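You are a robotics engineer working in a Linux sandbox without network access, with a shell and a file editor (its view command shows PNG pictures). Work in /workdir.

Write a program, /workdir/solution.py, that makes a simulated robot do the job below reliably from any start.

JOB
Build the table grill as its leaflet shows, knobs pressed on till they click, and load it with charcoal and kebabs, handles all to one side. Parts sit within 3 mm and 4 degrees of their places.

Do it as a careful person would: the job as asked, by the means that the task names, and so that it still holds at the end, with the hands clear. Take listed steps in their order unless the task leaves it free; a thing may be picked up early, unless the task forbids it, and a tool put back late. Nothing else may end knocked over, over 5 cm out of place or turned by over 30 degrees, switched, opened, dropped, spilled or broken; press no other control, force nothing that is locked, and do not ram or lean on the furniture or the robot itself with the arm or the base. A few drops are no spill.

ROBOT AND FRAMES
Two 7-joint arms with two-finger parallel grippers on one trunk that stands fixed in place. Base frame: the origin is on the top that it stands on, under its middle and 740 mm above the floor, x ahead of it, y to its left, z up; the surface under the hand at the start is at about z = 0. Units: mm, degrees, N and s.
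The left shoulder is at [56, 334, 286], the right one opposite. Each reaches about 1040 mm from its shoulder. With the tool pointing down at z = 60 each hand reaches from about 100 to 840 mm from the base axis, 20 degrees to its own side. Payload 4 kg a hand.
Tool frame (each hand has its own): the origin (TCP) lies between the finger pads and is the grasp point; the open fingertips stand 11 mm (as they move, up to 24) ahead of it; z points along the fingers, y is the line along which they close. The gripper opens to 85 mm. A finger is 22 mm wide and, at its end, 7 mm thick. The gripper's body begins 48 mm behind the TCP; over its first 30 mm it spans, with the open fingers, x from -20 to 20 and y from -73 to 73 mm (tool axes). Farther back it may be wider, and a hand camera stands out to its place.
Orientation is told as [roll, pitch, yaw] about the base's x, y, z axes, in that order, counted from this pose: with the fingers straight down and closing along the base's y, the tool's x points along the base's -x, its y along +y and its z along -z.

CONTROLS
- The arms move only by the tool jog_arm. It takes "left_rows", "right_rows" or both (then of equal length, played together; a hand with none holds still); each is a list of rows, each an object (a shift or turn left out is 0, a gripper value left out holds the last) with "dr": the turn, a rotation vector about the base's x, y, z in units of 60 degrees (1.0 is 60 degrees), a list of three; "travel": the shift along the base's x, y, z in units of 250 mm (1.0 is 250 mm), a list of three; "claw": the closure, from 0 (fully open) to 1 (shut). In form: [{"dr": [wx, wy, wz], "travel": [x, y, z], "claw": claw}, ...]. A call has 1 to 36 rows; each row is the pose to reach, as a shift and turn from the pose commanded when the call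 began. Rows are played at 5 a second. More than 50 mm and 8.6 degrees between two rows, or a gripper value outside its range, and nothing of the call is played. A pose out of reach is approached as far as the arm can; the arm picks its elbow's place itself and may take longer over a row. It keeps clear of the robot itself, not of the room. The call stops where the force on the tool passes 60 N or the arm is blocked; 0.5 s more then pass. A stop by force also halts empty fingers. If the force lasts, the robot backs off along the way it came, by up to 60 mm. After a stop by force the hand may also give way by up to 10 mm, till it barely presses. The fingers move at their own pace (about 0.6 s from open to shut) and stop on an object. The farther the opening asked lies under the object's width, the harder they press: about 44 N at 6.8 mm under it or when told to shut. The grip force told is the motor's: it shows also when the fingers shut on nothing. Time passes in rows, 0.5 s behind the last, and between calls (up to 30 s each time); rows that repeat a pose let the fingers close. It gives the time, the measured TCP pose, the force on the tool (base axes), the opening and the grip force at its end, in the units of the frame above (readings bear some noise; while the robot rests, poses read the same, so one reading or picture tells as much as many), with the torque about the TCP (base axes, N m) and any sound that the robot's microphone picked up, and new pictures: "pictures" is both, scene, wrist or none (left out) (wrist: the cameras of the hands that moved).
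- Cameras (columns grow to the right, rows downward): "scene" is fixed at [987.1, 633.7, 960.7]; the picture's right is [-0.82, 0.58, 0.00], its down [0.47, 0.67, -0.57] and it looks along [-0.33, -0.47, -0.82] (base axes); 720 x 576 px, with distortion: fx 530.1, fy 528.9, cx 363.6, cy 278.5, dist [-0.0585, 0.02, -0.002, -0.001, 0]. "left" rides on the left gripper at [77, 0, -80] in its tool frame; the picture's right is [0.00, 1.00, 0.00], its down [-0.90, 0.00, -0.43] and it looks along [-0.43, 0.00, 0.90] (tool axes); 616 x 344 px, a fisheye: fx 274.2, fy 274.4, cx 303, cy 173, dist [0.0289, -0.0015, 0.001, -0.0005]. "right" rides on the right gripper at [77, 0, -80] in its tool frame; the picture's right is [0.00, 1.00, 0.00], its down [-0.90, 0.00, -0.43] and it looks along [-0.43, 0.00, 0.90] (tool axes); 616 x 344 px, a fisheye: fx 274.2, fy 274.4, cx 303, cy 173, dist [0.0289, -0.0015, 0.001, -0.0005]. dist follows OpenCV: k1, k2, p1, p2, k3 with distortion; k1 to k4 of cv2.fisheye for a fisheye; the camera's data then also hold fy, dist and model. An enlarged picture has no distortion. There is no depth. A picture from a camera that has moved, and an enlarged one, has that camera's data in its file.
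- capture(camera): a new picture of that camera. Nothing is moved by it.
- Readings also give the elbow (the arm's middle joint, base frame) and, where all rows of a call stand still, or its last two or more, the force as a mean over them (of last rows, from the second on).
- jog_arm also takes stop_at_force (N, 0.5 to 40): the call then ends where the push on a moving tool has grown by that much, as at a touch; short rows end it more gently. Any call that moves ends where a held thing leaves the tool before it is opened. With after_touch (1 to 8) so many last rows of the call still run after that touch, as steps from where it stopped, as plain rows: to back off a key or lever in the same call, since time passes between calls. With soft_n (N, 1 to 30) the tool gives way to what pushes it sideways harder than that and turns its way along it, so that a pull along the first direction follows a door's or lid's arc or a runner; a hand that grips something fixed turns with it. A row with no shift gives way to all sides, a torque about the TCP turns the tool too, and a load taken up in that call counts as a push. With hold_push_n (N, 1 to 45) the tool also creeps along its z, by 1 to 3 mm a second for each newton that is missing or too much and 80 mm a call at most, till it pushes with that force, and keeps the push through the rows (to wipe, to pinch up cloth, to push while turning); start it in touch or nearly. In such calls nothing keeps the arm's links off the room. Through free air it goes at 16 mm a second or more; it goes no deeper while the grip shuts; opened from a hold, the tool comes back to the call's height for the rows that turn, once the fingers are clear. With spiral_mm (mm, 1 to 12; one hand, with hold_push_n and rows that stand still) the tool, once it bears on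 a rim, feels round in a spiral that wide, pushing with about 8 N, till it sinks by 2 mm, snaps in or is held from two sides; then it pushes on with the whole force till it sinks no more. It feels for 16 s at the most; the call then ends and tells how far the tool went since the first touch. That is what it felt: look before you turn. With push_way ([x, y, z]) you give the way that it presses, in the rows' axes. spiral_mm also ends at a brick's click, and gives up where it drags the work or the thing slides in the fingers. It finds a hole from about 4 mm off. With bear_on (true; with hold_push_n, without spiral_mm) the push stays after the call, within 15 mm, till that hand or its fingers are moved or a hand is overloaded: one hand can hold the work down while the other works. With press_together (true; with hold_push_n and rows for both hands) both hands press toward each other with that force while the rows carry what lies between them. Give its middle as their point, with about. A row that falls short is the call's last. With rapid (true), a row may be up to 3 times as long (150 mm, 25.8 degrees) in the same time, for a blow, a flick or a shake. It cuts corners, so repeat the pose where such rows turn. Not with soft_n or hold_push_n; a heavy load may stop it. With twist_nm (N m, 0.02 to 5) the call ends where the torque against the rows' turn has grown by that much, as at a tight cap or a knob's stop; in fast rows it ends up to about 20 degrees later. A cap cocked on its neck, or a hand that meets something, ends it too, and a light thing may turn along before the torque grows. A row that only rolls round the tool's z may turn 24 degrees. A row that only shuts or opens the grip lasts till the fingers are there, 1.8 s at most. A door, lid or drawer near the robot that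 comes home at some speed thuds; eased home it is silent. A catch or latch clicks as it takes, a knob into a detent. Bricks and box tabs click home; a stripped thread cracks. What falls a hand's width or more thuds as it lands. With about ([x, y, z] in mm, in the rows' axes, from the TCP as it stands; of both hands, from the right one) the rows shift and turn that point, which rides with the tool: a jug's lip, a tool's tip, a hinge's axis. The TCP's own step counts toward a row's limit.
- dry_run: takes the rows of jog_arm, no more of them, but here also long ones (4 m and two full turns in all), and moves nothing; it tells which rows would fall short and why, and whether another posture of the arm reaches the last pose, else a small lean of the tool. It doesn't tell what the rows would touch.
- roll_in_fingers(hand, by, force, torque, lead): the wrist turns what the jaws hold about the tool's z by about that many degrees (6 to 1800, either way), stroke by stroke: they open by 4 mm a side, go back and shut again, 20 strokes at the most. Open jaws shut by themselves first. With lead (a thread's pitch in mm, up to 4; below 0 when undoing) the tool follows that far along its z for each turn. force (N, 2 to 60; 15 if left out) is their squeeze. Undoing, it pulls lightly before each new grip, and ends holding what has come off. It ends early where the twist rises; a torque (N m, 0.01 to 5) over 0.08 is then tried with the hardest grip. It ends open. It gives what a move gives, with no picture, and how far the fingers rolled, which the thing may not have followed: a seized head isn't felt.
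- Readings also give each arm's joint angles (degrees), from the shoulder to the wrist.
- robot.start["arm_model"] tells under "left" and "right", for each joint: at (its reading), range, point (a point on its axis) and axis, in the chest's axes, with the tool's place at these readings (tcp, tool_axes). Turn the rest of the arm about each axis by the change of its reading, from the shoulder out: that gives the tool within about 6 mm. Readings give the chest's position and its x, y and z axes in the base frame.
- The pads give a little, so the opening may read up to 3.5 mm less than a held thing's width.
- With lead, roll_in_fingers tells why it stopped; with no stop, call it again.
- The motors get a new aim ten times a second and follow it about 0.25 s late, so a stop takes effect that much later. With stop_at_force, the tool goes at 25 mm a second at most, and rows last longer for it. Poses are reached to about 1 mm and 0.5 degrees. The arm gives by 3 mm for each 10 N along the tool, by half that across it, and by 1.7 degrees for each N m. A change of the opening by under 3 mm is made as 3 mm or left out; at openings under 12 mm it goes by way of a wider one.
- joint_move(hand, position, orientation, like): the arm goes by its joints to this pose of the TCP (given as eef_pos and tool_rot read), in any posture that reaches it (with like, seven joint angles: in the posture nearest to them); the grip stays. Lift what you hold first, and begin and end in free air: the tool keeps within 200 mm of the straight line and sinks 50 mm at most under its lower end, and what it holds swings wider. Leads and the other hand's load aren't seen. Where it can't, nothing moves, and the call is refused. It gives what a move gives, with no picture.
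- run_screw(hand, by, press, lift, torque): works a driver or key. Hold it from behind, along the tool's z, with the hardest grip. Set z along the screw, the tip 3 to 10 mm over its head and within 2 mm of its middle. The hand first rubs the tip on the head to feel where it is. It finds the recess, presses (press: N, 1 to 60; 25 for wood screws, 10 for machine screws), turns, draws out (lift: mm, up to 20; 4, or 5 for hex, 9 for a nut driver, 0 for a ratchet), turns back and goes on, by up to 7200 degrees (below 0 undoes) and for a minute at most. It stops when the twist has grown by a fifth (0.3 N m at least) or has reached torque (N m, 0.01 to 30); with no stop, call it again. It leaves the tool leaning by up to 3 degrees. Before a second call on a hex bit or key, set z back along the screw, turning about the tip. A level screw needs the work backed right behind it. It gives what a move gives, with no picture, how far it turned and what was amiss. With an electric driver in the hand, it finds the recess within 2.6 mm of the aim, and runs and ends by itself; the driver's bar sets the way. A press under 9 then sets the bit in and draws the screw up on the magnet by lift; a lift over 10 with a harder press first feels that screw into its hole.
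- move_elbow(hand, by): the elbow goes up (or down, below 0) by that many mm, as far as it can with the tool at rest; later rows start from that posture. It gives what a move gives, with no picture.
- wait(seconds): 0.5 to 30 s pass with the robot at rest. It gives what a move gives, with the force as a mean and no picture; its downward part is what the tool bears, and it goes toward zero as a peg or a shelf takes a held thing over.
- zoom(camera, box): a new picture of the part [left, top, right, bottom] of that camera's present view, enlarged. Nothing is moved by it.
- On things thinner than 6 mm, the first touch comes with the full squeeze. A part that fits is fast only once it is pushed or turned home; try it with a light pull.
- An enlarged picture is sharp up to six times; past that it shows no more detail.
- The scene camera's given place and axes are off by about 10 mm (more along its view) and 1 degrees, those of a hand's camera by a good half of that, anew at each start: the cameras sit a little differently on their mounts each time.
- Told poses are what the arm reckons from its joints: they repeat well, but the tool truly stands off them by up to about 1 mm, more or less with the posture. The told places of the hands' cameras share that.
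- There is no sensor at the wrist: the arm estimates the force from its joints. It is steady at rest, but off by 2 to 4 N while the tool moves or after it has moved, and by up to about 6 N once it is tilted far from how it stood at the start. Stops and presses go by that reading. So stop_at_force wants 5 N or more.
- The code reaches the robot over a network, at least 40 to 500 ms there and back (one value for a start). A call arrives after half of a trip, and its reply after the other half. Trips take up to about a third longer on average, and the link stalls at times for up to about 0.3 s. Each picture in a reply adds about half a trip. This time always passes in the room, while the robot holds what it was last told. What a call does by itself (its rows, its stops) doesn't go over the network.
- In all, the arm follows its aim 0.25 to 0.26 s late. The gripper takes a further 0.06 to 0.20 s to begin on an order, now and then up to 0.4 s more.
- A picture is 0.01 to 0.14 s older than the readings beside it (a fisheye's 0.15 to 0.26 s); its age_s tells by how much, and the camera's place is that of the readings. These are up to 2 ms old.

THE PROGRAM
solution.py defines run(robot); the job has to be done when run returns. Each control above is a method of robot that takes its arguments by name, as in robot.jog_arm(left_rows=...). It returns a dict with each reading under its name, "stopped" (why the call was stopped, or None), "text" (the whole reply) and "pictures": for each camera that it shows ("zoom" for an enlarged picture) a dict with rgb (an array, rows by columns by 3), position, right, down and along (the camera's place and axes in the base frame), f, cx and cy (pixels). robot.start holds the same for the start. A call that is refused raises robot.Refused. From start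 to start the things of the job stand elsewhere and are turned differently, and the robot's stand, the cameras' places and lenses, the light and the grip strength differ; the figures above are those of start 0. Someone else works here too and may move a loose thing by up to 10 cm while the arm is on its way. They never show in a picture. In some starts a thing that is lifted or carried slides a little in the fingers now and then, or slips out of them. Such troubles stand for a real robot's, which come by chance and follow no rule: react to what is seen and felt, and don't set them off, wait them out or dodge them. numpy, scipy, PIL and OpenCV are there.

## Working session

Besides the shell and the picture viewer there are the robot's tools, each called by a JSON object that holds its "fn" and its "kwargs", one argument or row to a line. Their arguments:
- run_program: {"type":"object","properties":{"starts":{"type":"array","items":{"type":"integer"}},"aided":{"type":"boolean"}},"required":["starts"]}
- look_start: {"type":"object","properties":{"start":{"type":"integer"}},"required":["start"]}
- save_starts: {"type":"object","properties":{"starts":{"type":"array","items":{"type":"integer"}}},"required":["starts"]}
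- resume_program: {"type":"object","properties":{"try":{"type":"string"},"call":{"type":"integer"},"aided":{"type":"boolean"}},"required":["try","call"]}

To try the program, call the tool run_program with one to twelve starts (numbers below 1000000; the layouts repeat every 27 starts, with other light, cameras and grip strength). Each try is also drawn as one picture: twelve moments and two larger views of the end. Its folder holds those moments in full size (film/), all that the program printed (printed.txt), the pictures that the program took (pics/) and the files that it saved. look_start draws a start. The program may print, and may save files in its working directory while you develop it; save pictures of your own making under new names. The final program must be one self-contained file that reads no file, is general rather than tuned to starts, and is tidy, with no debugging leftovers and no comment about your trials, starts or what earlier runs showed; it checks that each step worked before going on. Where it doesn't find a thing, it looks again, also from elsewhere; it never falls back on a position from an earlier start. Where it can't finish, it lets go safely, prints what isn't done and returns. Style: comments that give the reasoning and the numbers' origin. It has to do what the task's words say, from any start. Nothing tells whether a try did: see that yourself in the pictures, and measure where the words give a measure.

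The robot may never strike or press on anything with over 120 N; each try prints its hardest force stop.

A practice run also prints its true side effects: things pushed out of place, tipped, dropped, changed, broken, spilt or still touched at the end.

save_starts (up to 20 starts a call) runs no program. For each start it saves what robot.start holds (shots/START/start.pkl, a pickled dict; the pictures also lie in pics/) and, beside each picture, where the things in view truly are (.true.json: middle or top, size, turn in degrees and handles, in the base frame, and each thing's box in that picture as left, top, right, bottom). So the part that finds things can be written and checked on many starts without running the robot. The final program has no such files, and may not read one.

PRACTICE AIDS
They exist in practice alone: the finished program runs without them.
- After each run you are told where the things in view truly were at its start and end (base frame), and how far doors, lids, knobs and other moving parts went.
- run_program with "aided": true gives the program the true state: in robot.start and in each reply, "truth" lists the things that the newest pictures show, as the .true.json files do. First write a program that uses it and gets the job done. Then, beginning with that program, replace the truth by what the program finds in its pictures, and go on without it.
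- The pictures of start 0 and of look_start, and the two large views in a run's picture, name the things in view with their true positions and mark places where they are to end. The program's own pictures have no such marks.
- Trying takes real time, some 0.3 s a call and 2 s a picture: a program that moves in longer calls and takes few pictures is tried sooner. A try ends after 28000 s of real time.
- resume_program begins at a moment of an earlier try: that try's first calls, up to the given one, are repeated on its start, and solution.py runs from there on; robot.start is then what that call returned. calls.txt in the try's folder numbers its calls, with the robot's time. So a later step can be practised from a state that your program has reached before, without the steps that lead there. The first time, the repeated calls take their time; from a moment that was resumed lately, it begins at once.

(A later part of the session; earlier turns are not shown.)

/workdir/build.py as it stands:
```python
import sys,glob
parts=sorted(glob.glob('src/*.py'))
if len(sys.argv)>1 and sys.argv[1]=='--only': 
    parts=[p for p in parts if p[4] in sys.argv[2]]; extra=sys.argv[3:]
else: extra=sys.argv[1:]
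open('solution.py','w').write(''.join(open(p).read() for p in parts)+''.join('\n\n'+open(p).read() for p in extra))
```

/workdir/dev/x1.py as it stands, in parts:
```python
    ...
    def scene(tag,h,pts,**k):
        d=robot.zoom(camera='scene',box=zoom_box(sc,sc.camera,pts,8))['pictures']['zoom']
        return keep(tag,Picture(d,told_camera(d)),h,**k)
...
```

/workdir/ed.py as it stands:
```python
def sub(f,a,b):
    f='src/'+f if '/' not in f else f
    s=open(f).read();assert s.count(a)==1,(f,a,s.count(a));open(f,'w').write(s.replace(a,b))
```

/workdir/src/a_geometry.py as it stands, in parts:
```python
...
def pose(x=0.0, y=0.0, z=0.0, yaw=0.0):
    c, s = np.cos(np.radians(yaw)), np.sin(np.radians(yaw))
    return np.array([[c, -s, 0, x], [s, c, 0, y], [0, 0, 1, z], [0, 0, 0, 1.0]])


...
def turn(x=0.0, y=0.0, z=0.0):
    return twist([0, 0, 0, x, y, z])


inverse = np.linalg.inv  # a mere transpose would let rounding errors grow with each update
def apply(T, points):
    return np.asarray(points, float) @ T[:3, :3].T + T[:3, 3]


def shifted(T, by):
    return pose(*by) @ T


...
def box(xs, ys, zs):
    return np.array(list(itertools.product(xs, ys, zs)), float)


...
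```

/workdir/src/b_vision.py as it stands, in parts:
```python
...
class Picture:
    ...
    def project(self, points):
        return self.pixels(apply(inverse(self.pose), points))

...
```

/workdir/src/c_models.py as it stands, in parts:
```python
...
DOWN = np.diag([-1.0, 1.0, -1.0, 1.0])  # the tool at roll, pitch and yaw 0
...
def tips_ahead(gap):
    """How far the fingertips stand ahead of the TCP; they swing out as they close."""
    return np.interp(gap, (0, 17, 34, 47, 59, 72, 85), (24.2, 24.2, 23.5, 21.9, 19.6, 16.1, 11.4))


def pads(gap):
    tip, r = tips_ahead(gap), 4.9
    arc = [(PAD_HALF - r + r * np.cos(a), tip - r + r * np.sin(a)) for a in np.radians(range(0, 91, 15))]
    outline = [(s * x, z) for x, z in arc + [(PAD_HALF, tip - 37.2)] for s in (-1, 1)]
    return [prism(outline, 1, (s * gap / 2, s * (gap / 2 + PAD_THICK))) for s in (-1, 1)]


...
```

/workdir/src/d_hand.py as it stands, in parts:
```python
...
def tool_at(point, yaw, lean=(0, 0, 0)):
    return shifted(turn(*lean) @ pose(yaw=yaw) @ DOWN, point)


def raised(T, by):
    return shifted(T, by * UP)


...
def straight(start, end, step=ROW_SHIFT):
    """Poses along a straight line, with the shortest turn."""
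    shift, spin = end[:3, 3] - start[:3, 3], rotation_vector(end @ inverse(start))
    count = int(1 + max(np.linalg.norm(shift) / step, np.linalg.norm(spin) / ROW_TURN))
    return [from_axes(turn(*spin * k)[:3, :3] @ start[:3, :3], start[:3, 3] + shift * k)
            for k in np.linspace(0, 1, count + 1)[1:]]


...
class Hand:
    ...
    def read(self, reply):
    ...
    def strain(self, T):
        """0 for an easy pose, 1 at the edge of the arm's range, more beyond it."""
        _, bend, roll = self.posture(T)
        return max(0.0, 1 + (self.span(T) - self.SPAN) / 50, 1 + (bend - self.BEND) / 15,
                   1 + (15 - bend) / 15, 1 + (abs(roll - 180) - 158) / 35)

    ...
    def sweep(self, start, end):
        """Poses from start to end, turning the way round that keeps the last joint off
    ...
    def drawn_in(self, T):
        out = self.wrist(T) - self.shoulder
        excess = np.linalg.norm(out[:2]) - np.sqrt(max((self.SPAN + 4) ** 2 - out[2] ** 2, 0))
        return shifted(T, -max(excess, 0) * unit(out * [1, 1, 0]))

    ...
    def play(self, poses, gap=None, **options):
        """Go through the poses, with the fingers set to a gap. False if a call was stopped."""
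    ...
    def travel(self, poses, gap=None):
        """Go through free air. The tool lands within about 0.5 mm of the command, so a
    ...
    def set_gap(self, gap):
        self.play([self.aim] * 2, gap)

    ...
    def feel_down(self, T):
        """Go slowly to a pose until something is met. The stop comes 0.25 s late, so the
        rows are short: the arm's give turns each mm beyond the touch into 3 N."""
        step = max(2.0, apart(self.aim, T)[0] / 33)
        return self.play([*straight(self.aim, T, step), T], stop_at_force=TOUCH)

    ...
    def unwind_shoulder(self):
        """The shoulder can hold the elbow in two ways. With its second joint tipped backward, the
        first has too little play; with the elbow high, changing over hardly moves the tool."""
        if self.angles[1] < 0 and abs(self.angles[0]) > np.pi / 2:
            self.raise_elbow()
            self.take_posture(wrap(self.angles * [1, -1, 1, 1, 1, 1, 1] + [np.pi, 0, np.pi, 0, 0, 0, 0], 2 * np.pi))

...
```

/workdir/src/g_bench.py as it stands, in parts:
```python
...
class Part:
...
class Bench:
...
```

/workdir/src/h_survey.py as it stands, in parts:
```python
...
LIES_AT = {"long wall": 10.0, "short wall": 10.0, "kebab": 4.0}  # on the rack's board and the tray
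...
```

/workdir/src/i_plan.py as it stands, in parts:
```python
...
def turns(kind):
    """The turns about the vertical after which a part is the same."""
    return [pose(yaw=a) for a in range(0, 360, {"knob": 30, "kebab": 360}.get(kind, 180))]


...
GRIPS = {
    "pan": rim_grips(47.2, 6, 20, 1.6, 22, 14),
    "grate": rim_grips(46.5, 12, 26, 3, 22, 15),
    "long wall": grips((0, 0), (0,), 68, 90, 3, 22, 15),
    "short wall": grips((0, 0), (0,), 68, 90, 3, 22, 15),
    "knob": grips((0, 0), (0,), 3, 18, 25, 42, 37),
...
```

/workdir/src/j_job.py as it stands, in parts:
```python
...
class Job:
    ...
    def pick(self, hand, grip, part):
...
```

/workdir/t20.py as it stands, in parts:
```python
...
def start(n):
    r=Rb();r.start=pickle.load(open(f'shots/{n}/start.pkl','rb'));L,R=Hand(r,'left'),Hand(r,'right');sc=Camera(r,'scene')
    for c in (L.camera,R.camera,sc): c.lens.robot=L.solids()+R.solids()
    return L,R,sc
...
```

View /workdir/runs/018_start18/film.png

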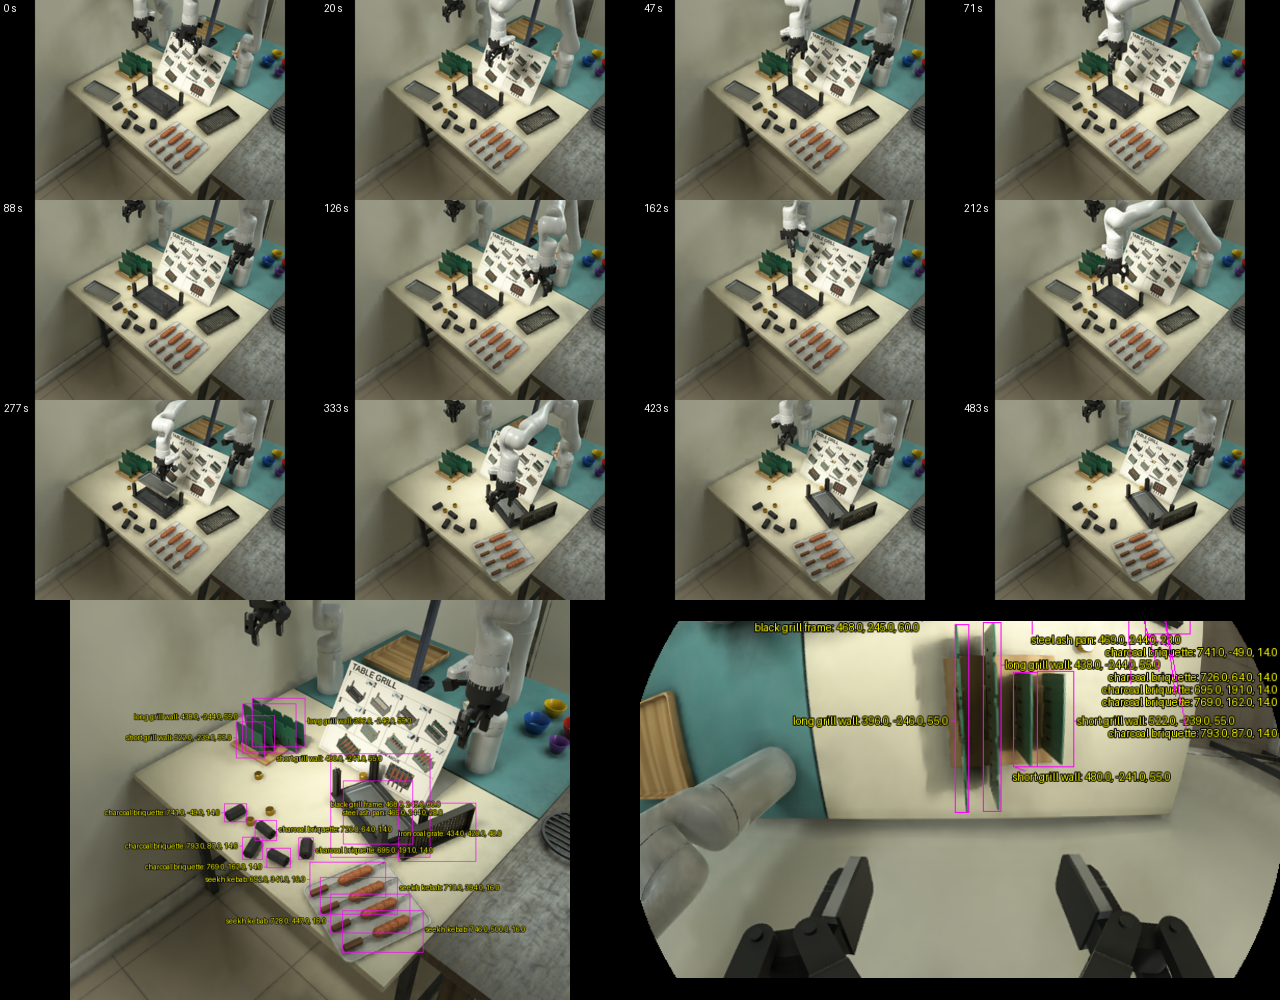

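```bash
cd /workdir && python - <<'E'
import cv2,numpy as np
ims=[cv2.imread(f'runs/018_start{s}/film.png')[600:] for s in (8,14,19)]
cv2.imwrite('view/a.png',np.vstack(ims))
E
grep "~" runs/018_start8/dev.log | tail -3; grep "~\|find knob" runs/018_start14/dev.log | tail -8 | cut -c1-220;  grep "~" runs/018_start19/dev.log | tail -3
```

```text
104       ~ long grill wall [435.0 -175.0 24.0 90.0 104.0]
104       ~ short grill wall [542.0 -145.0 55.0 107.0 6.0]
105       ~ long grill wall [426.0 -176.0 21.0 91.0 104.0]
142       ~ short grill wall [538.0 -61.0 177.0 175.0 0.0]
145       ~ short grill wall [537.0 -60.0 171.0 175.0 0.0]
146       ~ short grill wall [537.0 -61.0 63.0 175.0 0.0]
176 find knob +0.50/0.97[419.0 -52.8 0.0 30.0] +0.48/0.97[678.3 33.8 0.0 60.0] +0.49/0.93[726.5 -46.4 0.0 90.0] +0.44/0.94[643.3 158.5 0.0 0.0] 0.32/0.43
201 find knob +0.48/1.00[643.5 158.2 0.0 30.0] +0.43/1.00[726.6 -46.2 0.0 0.0] +0.50/0.86[385.3 -95.7 0.0 0.0] +0.41/0.92[679.0 32.4 0.0 30.0]
264 find knob +0.56/0.94[644.3 158.7 0.0 0.0] +0.46/0.82[385.9 -99.0 0.0 0.0]
286 find knob +0.57/0.91[644.1 158.6 0.0 0.0] +0.36/0.86[384.6 -98.1 0.0 90.0]
308 find knob +0.48/0.95[643.7 158.6 0.0 0.0] +0.47/0.83[383.8 -96.2 0.0 90.0]
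 59       ~ steel ash pan [744.0 -240.0 10.0 87.0 0.0]
```

View /workdir/view/a.png

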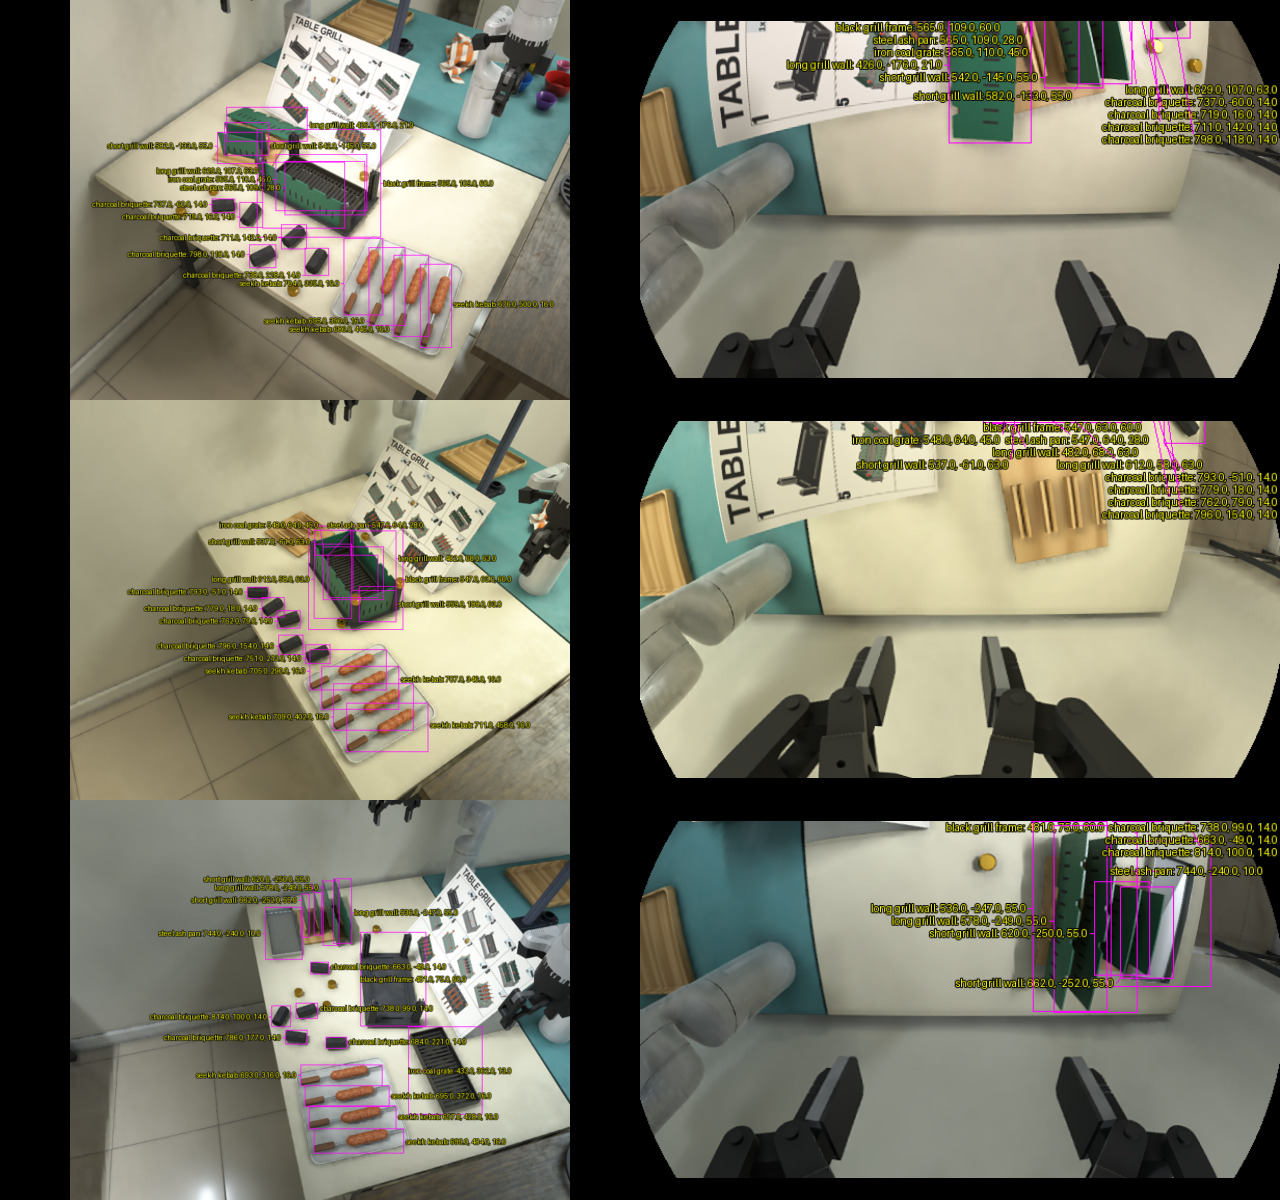

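```bash
cd /workdir && ls runs/018_start14/fits | tr '\n' ' '; ls runs/018_start8/pics | head -150 | tr '\n' ' '; python - <<'E'
import cv2,numpy as np,glob
def fit(im,h): return cv2.resize(im,(int(im.shape[1]*h/im.shape[0]),h))
a=[fit(cv2.imread(f'runs/018_start14/fits/{n}.jpg'),300) for n in ('0242_trouble','0266_trouble')]
b=[fit(cv2.imread(f),300) for f in sorted(glob.glob('runs/018_start14/fits/*pick.jpg'))[4:7]]
W=1400
def row(ims):
    r=np.hstack(ims)[:,:W];return np.pad(r,((0,0),(0,W-r.shape[1]),(0,0)))
cv2.imwrite('view/a.png',np.vstack([row(a+b[2:]),row(b[:2])]))
E
```

```text
0060_pick.jpg 0063_held.jpg 0069_seated.jpg 0077_pick.jpg 0080_held.jpg 0086_seated.jpg 0092_pick.jpg 0095_held.jpg 0101_held.jpg 0107_seated.jpg 0112_pick.jpg 0115_held.jpg 0121_seated.jpg 0126_pick.jpg 0130_held.jpg 0136_seated.jpg 0141_pick.jpg 0144_held.jpg 0150_seated.jpg 0156_pick.jpg 0157_trouble.jpg 0181_pick.jpg 0182_trouble.jpg 0206_pick.jpg 0209_held.jpg 0220_seated.jpg 0225_pick.jpg 0228_held.jpg 0239_seated.jpg 0242_trouble.jpg 0266_trouble.jpg 0288_trouble.jpg 0310_trouble.jpg 000_left.json 000_left.png 000_right.json 000_right.png 000_scene.json 000_scene.png 009_left.json 009_left.png 012_left.json 012_left.png 014_left.json 014_left.png 017_left.json 017_left.png 021_right.json 021_right.png 024_right.json 024_right.png 026_right.json 026_right.png 029_right.json 029_right.png 032_zoom.json 032_zoom.png 033_right.json 033_right.png 035_zoom.json 035_zoom.png 036_right.json 036_right.png 039_zoom.json 039_zoom.png 040_right.json 040_right.png 043_zoom.json 043_zoom.png 044_right.json 044_right.png 045_zoom.json 045_zoom.png 049_zoom.json 049_zoom.png 050_left.json 050_left.png 053_zoom.json 053_zoom.png 054_left.json 054_left.png 056_zoom.json 056_zoom.png 057_left.json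 057_left.png 060_zoom.json 060_zoom.png 061_left.json 061_left.png 062_zoom.json 062_zoom.png 066_scene.json 066_scene.png 067_zoom.json 067_zoom.png 068_zoom.json 068_zoom.png 069_scene.json 069_scene.png 072_zoom.json 072_zoom.png 074_zoom.json 074_zoom.png 078_zoom.json 078_zoom.png 079_zoom.json 079_zoom.png 085_zoom.json 085_zoom.png 086_zoom.json 086_zoom.png 090_zoom.json 090_zoom.png 093_zoom.json 093_zoom.png 096_zoom.json 096_zoom.png 097_zoom.json 097_zoom.png 104_zoom.json 104_zoom.png 105_zoom.json 105_zoom.png 107_zoom.json 107_zoom.png 110_zoom.json 110_zoom.png 113_zoom.json 113_zoom.png 114_zoom.json 114_zoom.png 120_zoom.json 120_zoom.png 121_zoom.json 121_zoom.png 125_zoom.json 125_zoom.png 127_zoom.json 127_zoom.png 133_left.json 133_left.png 135_left.json 135_left.png 137_left.json 137_left.png 140_left.json 140_left.png 143_right.json 143_right.png 145_right.json 145_right.png 148_right.json 148_right.png 150_right.json 150_right.png 152_zoom.json 152_zoom.png 155_left.json 155_left.png 157_left.json 157_left.png 159_left.json 159_left.png 161_left.json 161_left.png 165_right.json 165_right.png 167_right.json 167_right.png 169_right.json 169_right.png 172_right.json 172_right.png 174_zoom.json 174_zoom.png 177_left.json 177_left.png 179_left.json 179_left.png 181_left.json 181_left.png 183_left.json 183_left.png 
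```

View /workdir/view/a.png

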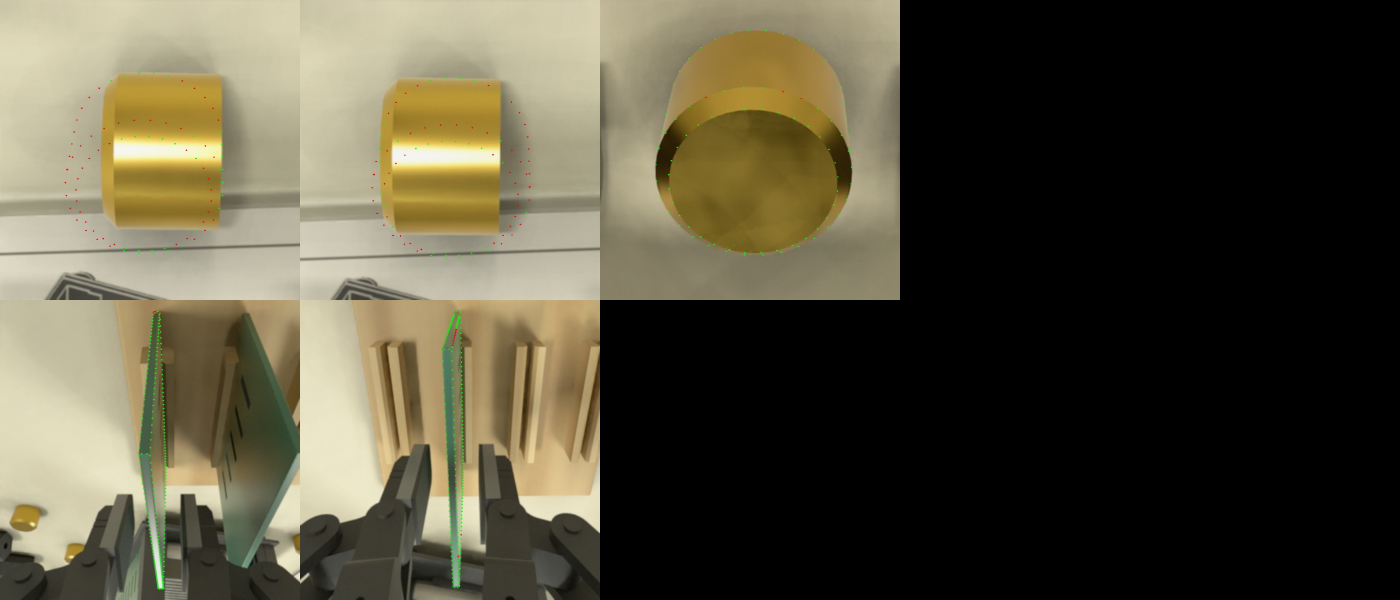

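```bash
cd /workdir && cat > dev/xl.py <<'E'
np.set_printoptions(precision=1,suppress=True,linewidth=170)
class X:
    def __init__(s,robot):
        s.robot=robot;s.b=Bench(robot);s.L,s.R=s.b.hands;s.n=0
        for h in s.b.hands: h.unwind_shoulder()
        s.truth=robot.start['truth']
    def see(s,name,near,tag=None,r=130):
        p=s.b.scene.lens.project(box((near[0]-r,near[0]+r),(near[1]-r,near[1]+r),(0,120)))
        lo,hi=np.clip(p.min(0),0,(720,576)),np.clip(p.max(0),0,(720,576))
        rep=s.robot.zoom(camera='scene',box=[*map(float,lo),*map(float,hi)])
        if tag: s.n+=1;cv2.imwrite('x%02d_%s.png'%(s.n,tag),rep['pictures']['zoom']['rgb'][:,:,::-1])
        return s.near(rep['truth'],name,near)
    def near(s,truth,name,near):
        return min((t for t in truth if name in t['name']),key=lambda t:np.hypot(*(np.array(t['centre'][:2])-near[:2])),default=None)
    def hsee(s,h,name,near,tag=None):
        rep=s.robot.capture(camera=h.side)
        if tag: s.n+=1;cv2.imwrite('x%02d_%s.png'%(s.n,tag),rep['pictures'][h.side]['rgb'][:,:,::-1])
        t=s.near(rep['truth'],name,near)
        if tag: print(tag,t and (t['centre'],t['yaw'],t['tilt']),'F',h.force,'gap',h.gap,'G',h.squeeze,'z %.1f'%h.pose[2,3],h.stopped and h.stopped[:60])
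        return t
    def go(s,h,T,gap=None,z=260):
        a,b=raised(h.aim,max(0,z-h.aim[2,3])),raised(T,max(0,z-T[2,3]))
        a,b=h.drawn_in(a),h.drawn_in(b)
        return h.travel([a,a,*h.sweep(a,b),b,T],gap)
    def weigh(s,h):
        r=s.robot.wait(seconds=2);h.read(r);return h.force
    def best(s,h,Ts): return min(Ts,key=h.strain)
    def lay_flat(s,h,t,at,yaw):
        P=pose(*t['centre'][:2],10,t['yaw']);g=GRIPS['short wall'][6]
        Tp=s.best(h,[P@q@g.tool for q in turns('pan')])
        s.go(h,raised(Tp,60),22);h.travel([Tp]);h.set_gap(0);h.travel([raised(Tp,130)]);f1=s.weigh(h)
        Q=s.best(h,[pose(*at,1,yaw)@turn(x=25)@q@g.tool for q in turns('pan')])
        s.go(h,Q,z=235);h.set_gap(60);h.travel([shifted(Q@pose(z=-40),(0,0,30))]);h.travel([raised(Tp,130)]);print('weight',f1-s.weigh(h))
E
cat > dev/x4.py <<'E'
def tips(h,T,gap): 
    return apply(T,np.vstack(pads(gap)))[:,2].min()
def run(robot):
    x=X(robot);h=x.R
    t=x.near(x.truth,'short',(600,-212))
    x.lay_flat(h,t,(400,-270),-90)
    x.go(h,tool_at((330,-270,150),-90),60)
    t=x.hsee(h,'short',(350,-270),'flat')
    P=pose(*t['centre'][:2],0,t['yaw'])
    # corner pinch
    c=apply(P,(58-12,45-12,0));T=x.best(h,[tool_at(c,t['yaw']+45+a) for a in (0,180)])
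    T=raised(T,-tips(h,T,40));x.go(h,raised(T,15),75,z=100);h.set_gap(75)
    h.feel_down(raised(T,-15));z0=tips(h,h.pose,h.gap);print('table at',z0,h.force)
    T=raised(T,z0+0.3);h.travel([T]);x.hsee(h,'short',c,'before')
    h.set_gap(0);x.hsee(h,'short',c,'corner')
    h.travel([raised(T,20)]);x.hsee(h,'short',c,'lifted');h.set_gap(85)
    x.go(h,tool_at((330,-270,150),-90),85,z=100)
    t=x.hsee(h,'short',(350,-270),'flat')
    # straddle: E at the edge toward the robot, T on the far edge
    P=pose(*t['centre'][:2],z0,t['yaw'])
    if P[0,1]<0: P=P@pose(yaw=180)      # P's y points away from the robot
    tip=tips_ahead(85)
    for yaw in (0,180):
        T=P@pose(0,-45-1.5,0.2)@turn(x=2.2)@pose(0,42.5,tip,yaw)@DOWN
        if h.strain(T)<1: break
    x.go(h,raised(T,15),85,z=100)
    h.feel_down(raised(T,-8));x.hsee(h,'short',c,'straddle')
    h.play([h.aim]*4,hold_push_n=8);x.hsee(h,'short',c,'pressed')
    h.play([h.aim]*4,78,hold_push_n=8,bear_on=True);x.hsee(h,'short',c,'closed')
    piv=P@pose(0,45,0);T0=h.aim
    for a in (10,25,45):
        h.play(straight(h.aim,piv@turn(x=-a)@inverse(piv)@T0)[:0]+[piv@turn(x=-b)@inverse(piv)@T0 for b in np.linspace(a-(10 if a==10 else 15 if a==25 else 20),a,8)[1:]],hold_push_n=8,push_way=[0,0,-1])
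        x.hsee(h,'short',c,'roll%d'%a)
    x.see('short',c,'scene')
E
python build.py dev/xl.py dev/x4.py
```

```text
(no output)
```

{"fn": "run_program", "kwargs": {
  "starts": [12],
  "aided": true
}}

```text
start 12: the program ran to its end; ended at 51 s after 39 calls; force stops 0; side effects: none; picture: runs/020_start12/film.png
truly, at the start (base frame, mm): black grill frame middle [563.0, 101.0, 60.0], turned 91.0 degrees; steel ash pan middle [770.0, -292.0, 10.0], turned 93.0 degrees; iron coal grate middle [379.0, 409.0, 13.0], turned 18.0 degrees; long grill wall middle [556.0, -210.0, 55.0], turned 89.0 degrees; short grill wall middle [640.0, -212.0, 55.0], turned 89.0 degrees; long grill wall middle [514.0, -210.0, 55.0], turned 89.0 degrees; short grill wall middle [598.0, -211.0, 55.0], turned 89.0 degrees; charcoal briquette middle [665.0, -71.0, 14.0], turned -87.0 degrees; charcoal briquette middle [779.0, -109.0, 14.0], turned -42.0 degrees; charcoal briquette middle [783.0, 26.0, 14.0], turned -105.0 degrees; charcoal briquette middle [709.0, 144.0, 14.0], turned 93.0 degrees; charcoal briquette middle [720.0, 210.0, 14.0], turned 178.0 degrees; seekh kebab middle [672.0, 312.0, 16.0], turned 90.0 degrees; seekh kebab middle [672.0, 368.0, 16.0], turned 90.0 degrees; seekh kebab middle [671.0, 424.0, 16.0], turned 90.0 degrees; seekh kebab middle [671.0, 480.0, 16.0], turned 90.0 degrees
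truly, at the end (base frame, mm): black grill frame middle [563.0, 101.0, 60.0], turned 91.0 degrees; steel ash pan middle [770.0, -292.0, 10.0], turned 93.0 degrees; iron coal grate middle [379.0, 409.0, 13.0], turned 18.0 degrees; long grill wall middle [555.0, -211.0, 55.0], turned 89.0 degrees; short grill wall middle [639.0, -212.0, 55.0], turned 89.0 degrees; long grill wall middle [513.0, -210.0, 55.0], turned 89.0 degrees; short grill wall middle [336.0, -265.0, 2.0], turned -94.0 degrees; charcoal briquette middle [665.0, -71.0, 14.0], turned -87.0 degrees; charcoal briquette middle [779.0, -109.0, 14.0], turned -42.0 degrees; charcoal briquette middle [783.0, 26.0, 14.0], turned -105.0 degrees; charcoal briquette middle [709.0, 144.0, 14.0], turned 93.0 degrees; charcoal briquette middle [720.0, 210.0, 14.0], turned 178.0 degrees; seekh kebab middle [672.0, 312.0, 16.0], turned 90.0 degrees; seekh kebab middle [672.0, 368.0, 16.0], turned 90.0 degrees; seekh kebab middle [671.0, 424.0, 16.0], turned 90.0 degrees; seekh kebab middle [671.0, 480.0, 16.0], turned 90.0 degrees
weight [-0.6  1.1 -1.7]
flat ([336.0, -265.0, 2.0], -94.0, 90) F [-0.1 -0.1  1. ] gap 60.5 G 0.0 z 176.4 stopped in row 1 (right hand): the arm was blocked (upper ar
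table at 141.43402869122636 [ 0.3 -1.   0.5]
before ([336.0, -265.0, 2.0], -94.0, 90) F [-0.5 -0.5 -0.1] gap 75.6 G 0.1 z 175.3 stopped in row 2 (right hand): the arm was blocked (upper ar
corner ([336.0, -265.0, 2.0], -94.0, 90) F [-0.5 -0.9  0.7] gap 0.0 G 29.1 z 174.6 False
lifted ([336.0, -265.0, 2.0], -94.0, 90) F [-0.6 -0.3  1.3] gap 0.0 G 28.8 z 175.5 stopped in row 2 (right hand): the arm was blocked (upper ar
flat ([336.0, -265.0, 2.0], -94.0, 90) F [ 0.9 -0.5  0.7] gap 85.1 G 0.1 z 176.7 stopped in row 4 (right hand): the arm was blocked (upper ar
straddle ([336.0, -265.0, 2.0], -94.0, 90) F [-1.  -1.   1.4] gap 85.1 G 0.1 z 180.0 stopped in row 3 (right hand): the arm was blocked (upper ar
pressed ([336.0, -265.0, 2.0], -94.0, 90) F [-1.2 -1.   1. ] gap 85.1 G 0.1 z 176.8 False
closed ([336.0, -265.0, 2.0], -94.0, 90) F [ 0.5 -0.5  1.9] gap 78.5 G 0.1 z 173.3 False
roll10 ([336.0, -265.0, 2.0], -94.0, 90) F [ 0.3 -0.6  0.8] gap 78.5 G 0.0 z 175.1 stopped in row 3 (right hand): the arm was blocked (upper ar
roll25 ([336.0, -265.0, 2.0], -94.0, 90) F [-1.  -0.5  0.9] gap 78.5 G 0.1 z 177.2 stopped in row 2 (right hand): the arm was blocked (upper ar
roll45 ([336.0, -265.0, 2.0], -94.0, 90) F [-1.  -1.2 -0.2] gap 78.5 G 0.0 z 179.1 stopped in row 2 (right hand): the arm was blocked (upper ar
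```

View /workdir/runs/020_start12/film.png

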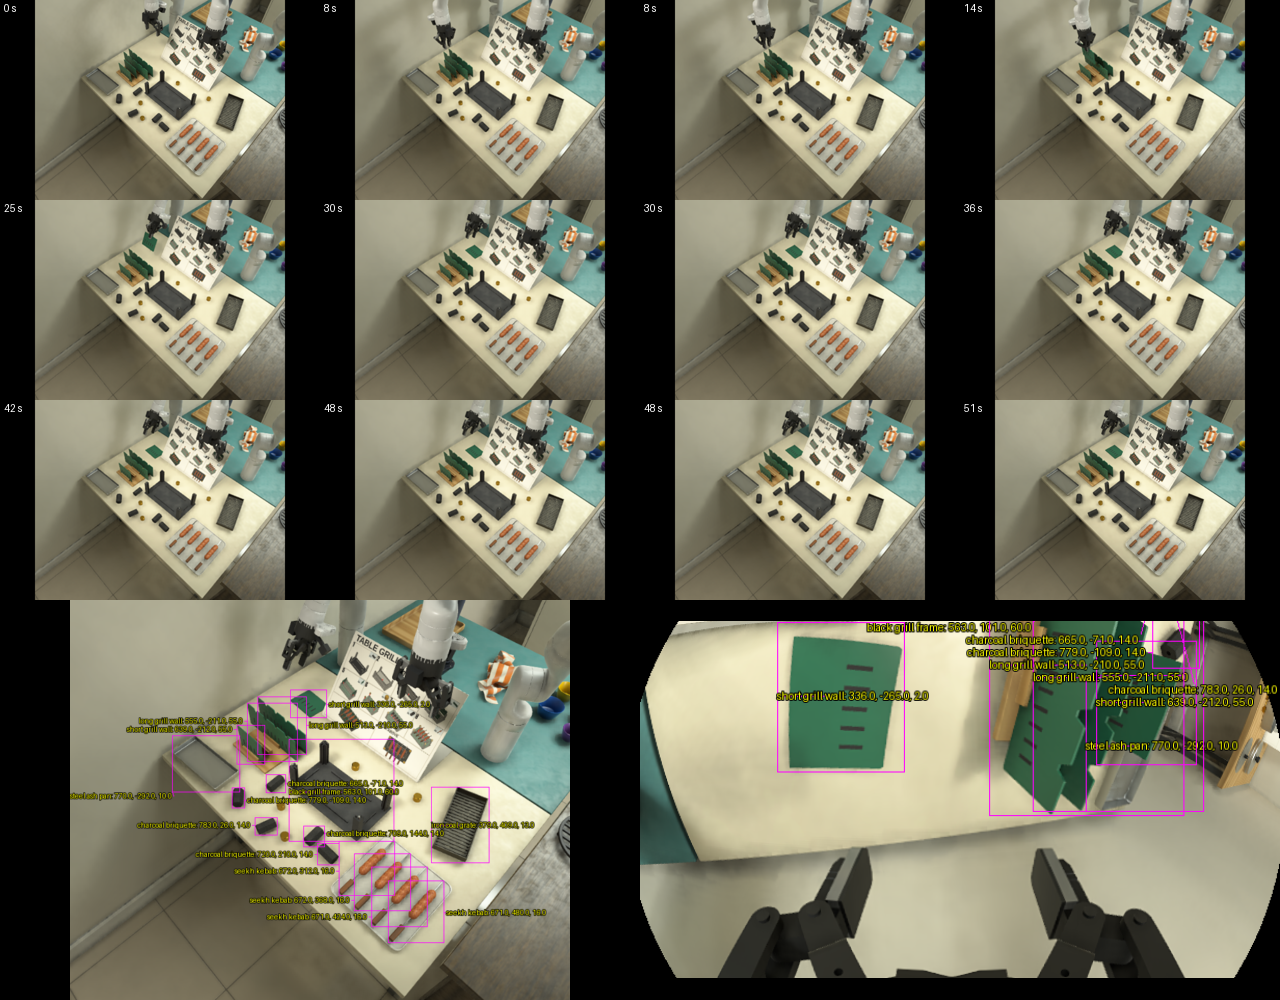

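```bash
cd /workdir && cat runs/020_start12/calls.txt | head -20 | cut -c1-200; python - <<'E'
import pickle,numpy as np
s=pickle.load(open('shots/12/start.pkl','rb'))
print(s['arm_model']['right']['range'])
E
```

```text
1 8.3 s jog_arm
2 9.8 s jog_arm
3 11.0 s jog_arm
4 12.3 s jog_arm
5 13.7 s jog_arm
6 16.2 s wait
7 24.7 s jog_arm
8 26.0 s jog_arm
9 26.9 s jog_arm
10 27.8 s jog_arm
11 30.3 s wait
12 31.4 s jog_arm
13 31.5 s capture
14 33.2 s jog_arm
15 34.1 s jog_arm
16 35.1 s jog_arm
17 36.0 s jog_arm
18 36.0 s capture
19 37.8 s jog_arm
20 37.8 s capture
[[-175.0, 175.0], [-126.0, 126.0], [-175.0, 175.0], [2.0, 145.0], [-175.0, 175.0], [-117.0, 117.0], [-175.0, 175.0]]
```

```bash
cd /workdir && python - <<'E'
from ed import sub
sub('dev/xl.py',"        s.truth=robot.start['truth']\n","""        s.truth=robot.start['truth'];s.b.parts=[Part('leaflet',pose(380,100))]
        for t in s.truth:
            k=[k for k,w in (('frame','frame'),('pan','pan'),('grate','grate'),('long wall','long'),('short wall','short'),('briquette','briq'),('kebab','kebab')) if w in t['name']][0]
            p=Part(k,pose(*t['centre'][:2],LIES_AT.get(k,0),t['yaw']-90*(k in('briquette','kebab')))@pose(-19.5*(k=='kebab')));p.t=t;s.b.parts.append(p)
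""")
sub('dev/xl.py',"""        a,b=raised(h.aim,max(0,z-h.aim[2,3])),raised(T,max(0,z-T[2,3]))
        a,b=h.drawn_in(a),h.drawn_in(b)
        return h.travel([a,a,*h.sweep(a,b),b,T],gap)""","        s.b.go(h,T,gap)")
sub('dev/xl.py',"h.travel([raised(Tp,130)]);f1=s.weigh(h)","h.travel([raised(Tp,130)]);f1=s.weigh(h);p=[p for p in s.b.parts if getattr(p,'t',0) is t][0];h.load=p;h.hold=inverse(Tp)@P")
sub('dev/xl.py',"s.go(h,Q,z=235);h.set_gap(60);h.travel([shifted(Q@pose(z=-40),(0,0,30))]);h.travel([raised(Tp,130)]);","s.go(h,Q,z=235);h.set_gap(60);h.load=None;s.b.parts.remove(p);h.travel([shifted(Q@pose(z=-40),(0,0,30))]);s.go(h,raised(Tp,130));")
sub('dev/xl.py',"h.stopped[:60]","h.stopped[:110]")
sub('dev/x4.py',"x.lay_flat(h,t,(400,-270),-90)","x.lay_flat(h,t,(430,-220),-90)")
s=open('dev/x4.py').read().replace("(330,-270,150)","(380,-220,150)").replace("(350,-270)","(380,-220)");open('dev/x4.py','w').write(s)
E
python build.py dev/xl.py dev/x4.py
```

```text
(no output)
```

{"fn": "run_program", "kwargs": {
  "starts": [12],
  "aided": true
}}

```text
start 12: the program ran to its end; ended at 92 s after 50 calls; force stops 0; side effects: sigri end is still touched; picture: runs/021_start12/film.png
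truly, at the start (base frame, mm): black grill frame middle [563.0, 101.0, 60.0], turned 91.0 degrees; steel ash pan middle [770.0, -292.0, 10.0], turned 93.0 degrees; iron coal grate middle [379.0, 409.0, 13.0], turned 18.0 degrees; long grill wall middle [556.0, -210.0, 55.0], turned 89.0 degrees; short grill wall middle [640.0, -212.0, 55.0], turned 89.0 degrees; long grill wall middle [514.0, -210.0, 55.0], turned 89.0 degrees; short grill wall middle [598.0, -211.0, 55.0], turned 89.0 degrees; charcoal briquette middle [665.0, -71.0, 14.0], turned -87.0 degrees; charcoal briquette middle [779.0, -109.0, 14.0], turned -42.0 degrees; charcoal briquette middle [783.0, 26.0, 14.0], turned -105.0 degrees; charcoal briquette middle [709.0, 144.0, 14.0], turned 93.0 degrees; charcoal briquette middle [720.0, 210.0, 14.0], turned 178.0 degrees; seekh kebab middle [672.0, 312.0, 16.0], turned 90.0 degrees; seekh kebab middle [672.0, 368.0, 16.0], turned 90.0 degrees; seekh kebab middle [671.0, 424.0, 16.0], turned 90.0 degrees; seekh kebab middle [671.0, 480.0, 16.0], turned 90.0 degrees
truly, at the end (base frame, mm): black grill frame middle [563.0, 101.0, 60.0], turned 91.0 degrees; steel ash pan middle [770.0, -292.0, 10.0], turned 93.0 degrees; iron coal grate middle [379.0, 409.0, 13.0], turned 18.0 degrees; long grill wall middle [579.0, -211.0, 55.0], turned 90.0 degrees; short grill wall middle [663.0, -211.0, 55.0], turned 90.0 degrees; long grill wall middle [541.0, -210.0, 55.0], turned 90.0 degrees; short grill wall middle [409.0, -208.0, 2.0], turned -90.0 degrees; charcoal briquette middle [665.0, -71.0, 14.0], turned -87.0 degrees; charcoal briquette middle [779.0, -109.0, 14.0], turned -42.0 degrees; charcoal briquette middle [783.0, 26.0, 14.0], turned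 -105.0 degrees; charcoal briquette middle [709.0, 144.0, 14.0], turned 93.0 degrees; charcoal briquette middle [720.0, 210.0, 14.0], turned 178.0 degrees; seekh kebab middle [672.0, 312.0, 16.0], turned 90.0 degrees; seekh kebab middle [672.0, 368.0, 16.0], turned 90.0 degrees; seekh kebab middle [671.0, 424.0, 16.0], turned 90.0 degrees; seekh kebab middle [671.0, 480.0, 16.0], turned 90.0 degrees
weight [ 0.5 -1.  -2.7]
flat ([403.0, -219.0, 2.0], -91.0, 90) F [0.7 0.2 0.3] gap 59.9 G 0.0 z 149.7 False
table at -0.3660379881960125 [ 0.2 -1.   1.2]
before ([403.0, -219.0, 2.0], -91.0, 90) F [ 0.5  0.2 -0.3] gap 75.2 G 0.1 z 22.2 False
corner ([413.0, -208.0, 2.0], -90.0, 90) F [-1.  -0.4 11.7] gap 0.0 G 25.9 z 26.7 False
lifted ([413.0, -208.0, 2.0], -90.0, 90) F [ 0.9  0.3 -1. ] gap 0.0 G 28.8 z 42.5 stopped in row 2 (right hand): the held thing left the tool; the commanded pose is now the measured one
flat ([413.0, -208.0, 2.0], -90.0, 90) F [ 0.4 -0.8  0.6] gap 85.1 G 0.2 z 149.8 False
straddle ([413.0, -208.0, 2.0], -90.0, 90) F [0.5 0.3 1.9] gap 85.1 G 0.2 z 12.1 stopped in row 12 (right hand): the force on the tool changed by as much as was asked; the commanded pose now 
pressed ([413.0, -208.0, 2.0], -90.0, 90) F [-1.  -0.5  8.7] gap 85.7 G 0.0 z 12.0 False
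closed ([414.0, -208.0, 2.0], -90.0, 90) F [-4.   0.   8.4] gap 76.3 G 6.0 z 15.7 False
roll10 ([416.0, -208.0, 2.0], -90.0, 90) F [ 0.4 -0.5  0.4] gap 78.5 G 0.1 z 17.5 stopped in row 4 (right hand): the held thing left the tool; the commanded pose is now the measured one
roll25 ([407.0, -208.0, 2.0], -90.0, 90) F [ 0.1 -0.2  2.5] gap 79.9 G 1.5 z 21.4 False
roll45 ([409.0, -208.0, 2.0], -90.0, 90) F [-7.8  1.1 13.8] gap 79.2 G 0.1 z 28.1 False
```

```bash
cd /workdir && cat > xs.py <<'E'
import cv2,numpy as np,glob,sys
fs=sorted(glob.glob(f'runs/{sys.argv[1]}/x*.png'));pick=[int(a) for a in sys.argv[2:]]
fs=[f for f in fs if not pick or int(f.split('/x')[-1][:2]) in pick]
ims=[]
for f in fs:
    im=cv2.imread(f);s=min(460/im.shape[1],300/im.shape[0]);im=cv2.resize(im,None,fx=s,fy=s,interpolation=cv2.INTER_AREA)
    im=np.pad(im,((0,300-im.shape[0]),(0,460-im.shape[1]),(0,0)));cv2.putText(im,f.split('/x')[-1][:-4],(4,16),0,.55,(0,255,255),1);ims.append(im)
while len(ims)%3: ims.append(0*ims[0])
cv2.imwrite('view/a.png',np.vstack([np.hstack(ims[i:i+3]) for i in range(0,len(ims),3)]))
E
python xs.py 021_start12 2 3 4 6 7 8 9 10 12
```

```text
(no output)
```

View /workdir/view/a.png

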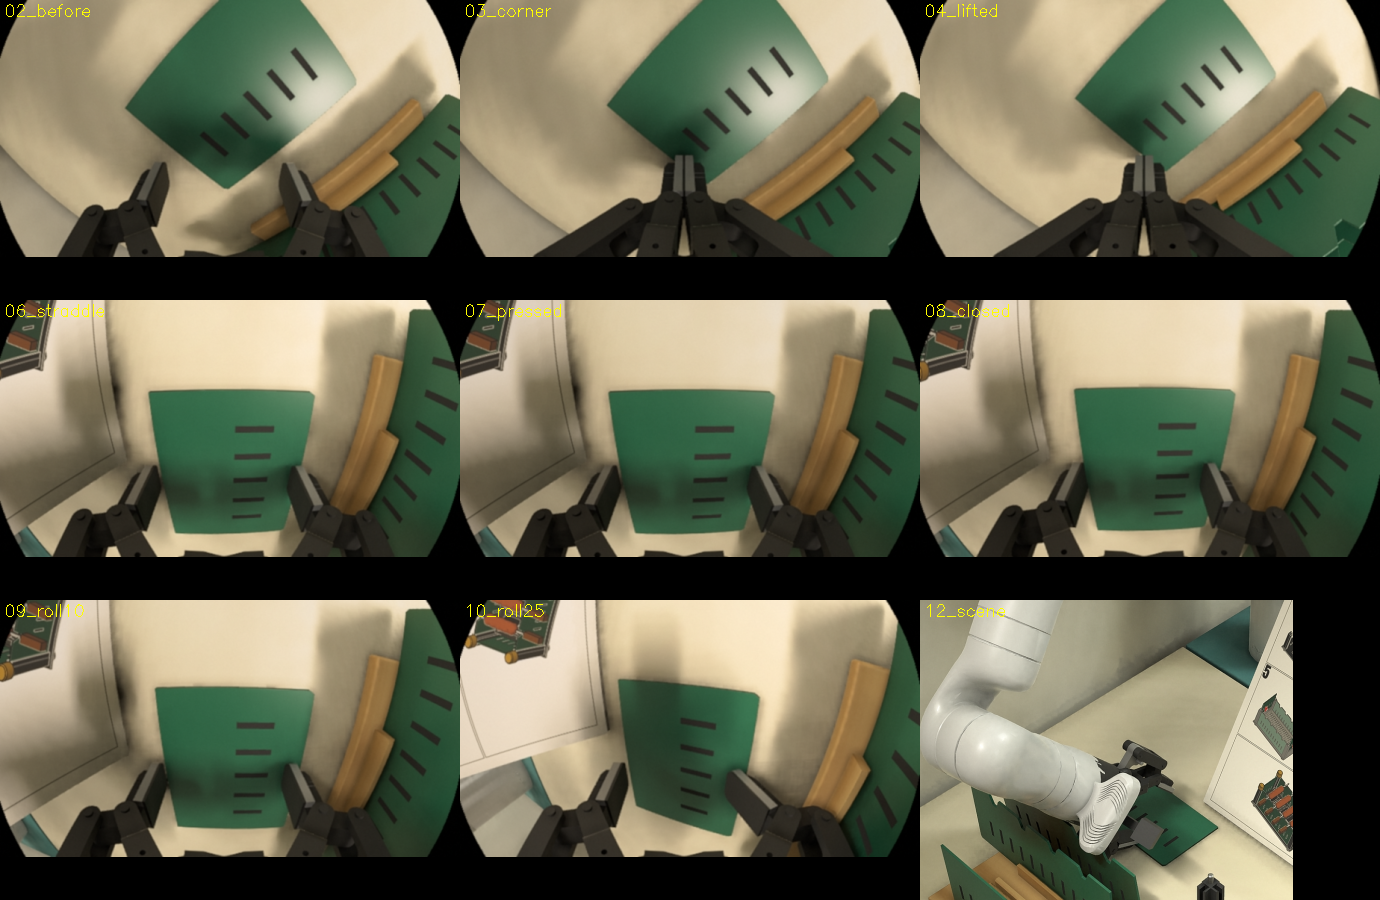

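```bash
cd /workdir && cat > dev/x4.py <<'E'
def tips(T,gap): 
    return apply(T,np.vstack(pads(gap)))[:,2].min()
def run(robot):
    x=X(robot);h=x.R
    t=x.near(x.truth,'short',(600,-212))
    x.lay_flat(h,t,(420,-220),-90)
    view=tool_at((380,-220,150),-90)
    x.go(h,view,0)
    t=x.hsee(h,'short',(380,-220),'flat')
    P=pose(*t['centre'][:2],0,t['yaw']);c=P[:3,3]
    # friction: pad on table, plate on table
    for name,at in (('pad',c+(0,-100,0)),('plate',c)):
        T=tool_at(at+(0,0,24.2),-90);h.travel([raised(h.aim,0)]);x.go(h,raised(T,12),0);h.feel_down(raised(T,-6))
        if name=='pad': z0=tips(h.pose,0);print('table',z0)
        h.play([h.aim]*5,hold_push_n=25);f0=h.force
        for d in (-1,1):
            h.play([shifted(h.aim,(0,d*k,0)) for k in np.linspace(1,16,8)],hold_push_n=25,bear_on=True);print(name,d,f0,h.force)
        h.travel([raised(h.pose,20)]);print('free',h.force)
    x.go(h,view,34);t=x.hsee(h,'short',c,'flat');P=pose(*t['centre'][:2],z0,t['yaw'])
    # corner pinch
    for ins in (4,):
        c=apply(P,(58-ins*.707,45-ins*.707,0));T=x.best(h,[tool_at(c,t['yaw']+45+a) for a in (0,180)])
        T=raised(T,z0+0.2-tips(T,25));x.go(h,raised(T,15),38);h.travel([T]);x.hsee(h,'short',c,'before')
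        h.set_gap(0);x.hsee(h,'short',c,'corner')
        h.travel([raised(T,20)]);x.hsee(h,'short',c,'lifted');h.set_gap(50)
    x.go(h,view,85)
    t=x.hsee(h,'short',(380,-220),'flat')
    # straddle: P's y points from E to T, toward the robot
    P=pose(*t['centre'][:2],z0,t['yaw'])
    if P[0,1]>0: P=P@pose(yaw=180)
    tip=tips_ahead(85)
    T=x.best(h,[P@pose(0,-45-1.5,0.4)@turn(x=1.8)@pose(0,42.5,tip,yaw)@DOWN for yaw in (0,180)])
    x.go(h,raised(T,15),85)
    h.feel_down(raised(T,-8));x.hsee(h,'short',c,'straddle')
    h.play([h.aim]*4,hold_push_n=10);
    h.play([h.aim]*4,72,hold_push_n=10,bear_on=True);x.hsee(h,'short',c,'closed')
    piv=P@pose(0,45,0);T0=h.aim;last=0
    for a in (8,16,25):
        h.play([piv@pose(0,b*1.5,0)@turn(x=-b)@inverse(piv)@T0 for b in np.linspace(last,a,8)[1:]],hold_push_n=10,push_way=[0,0,-1],bear_on=True);last=a
        x.hsee(h,'short',c,'roll%d'%a)
    x.see('short',c,'scene')
E
python build.py dev/xl.py dev/x4.py
```

```text
(no output)
```

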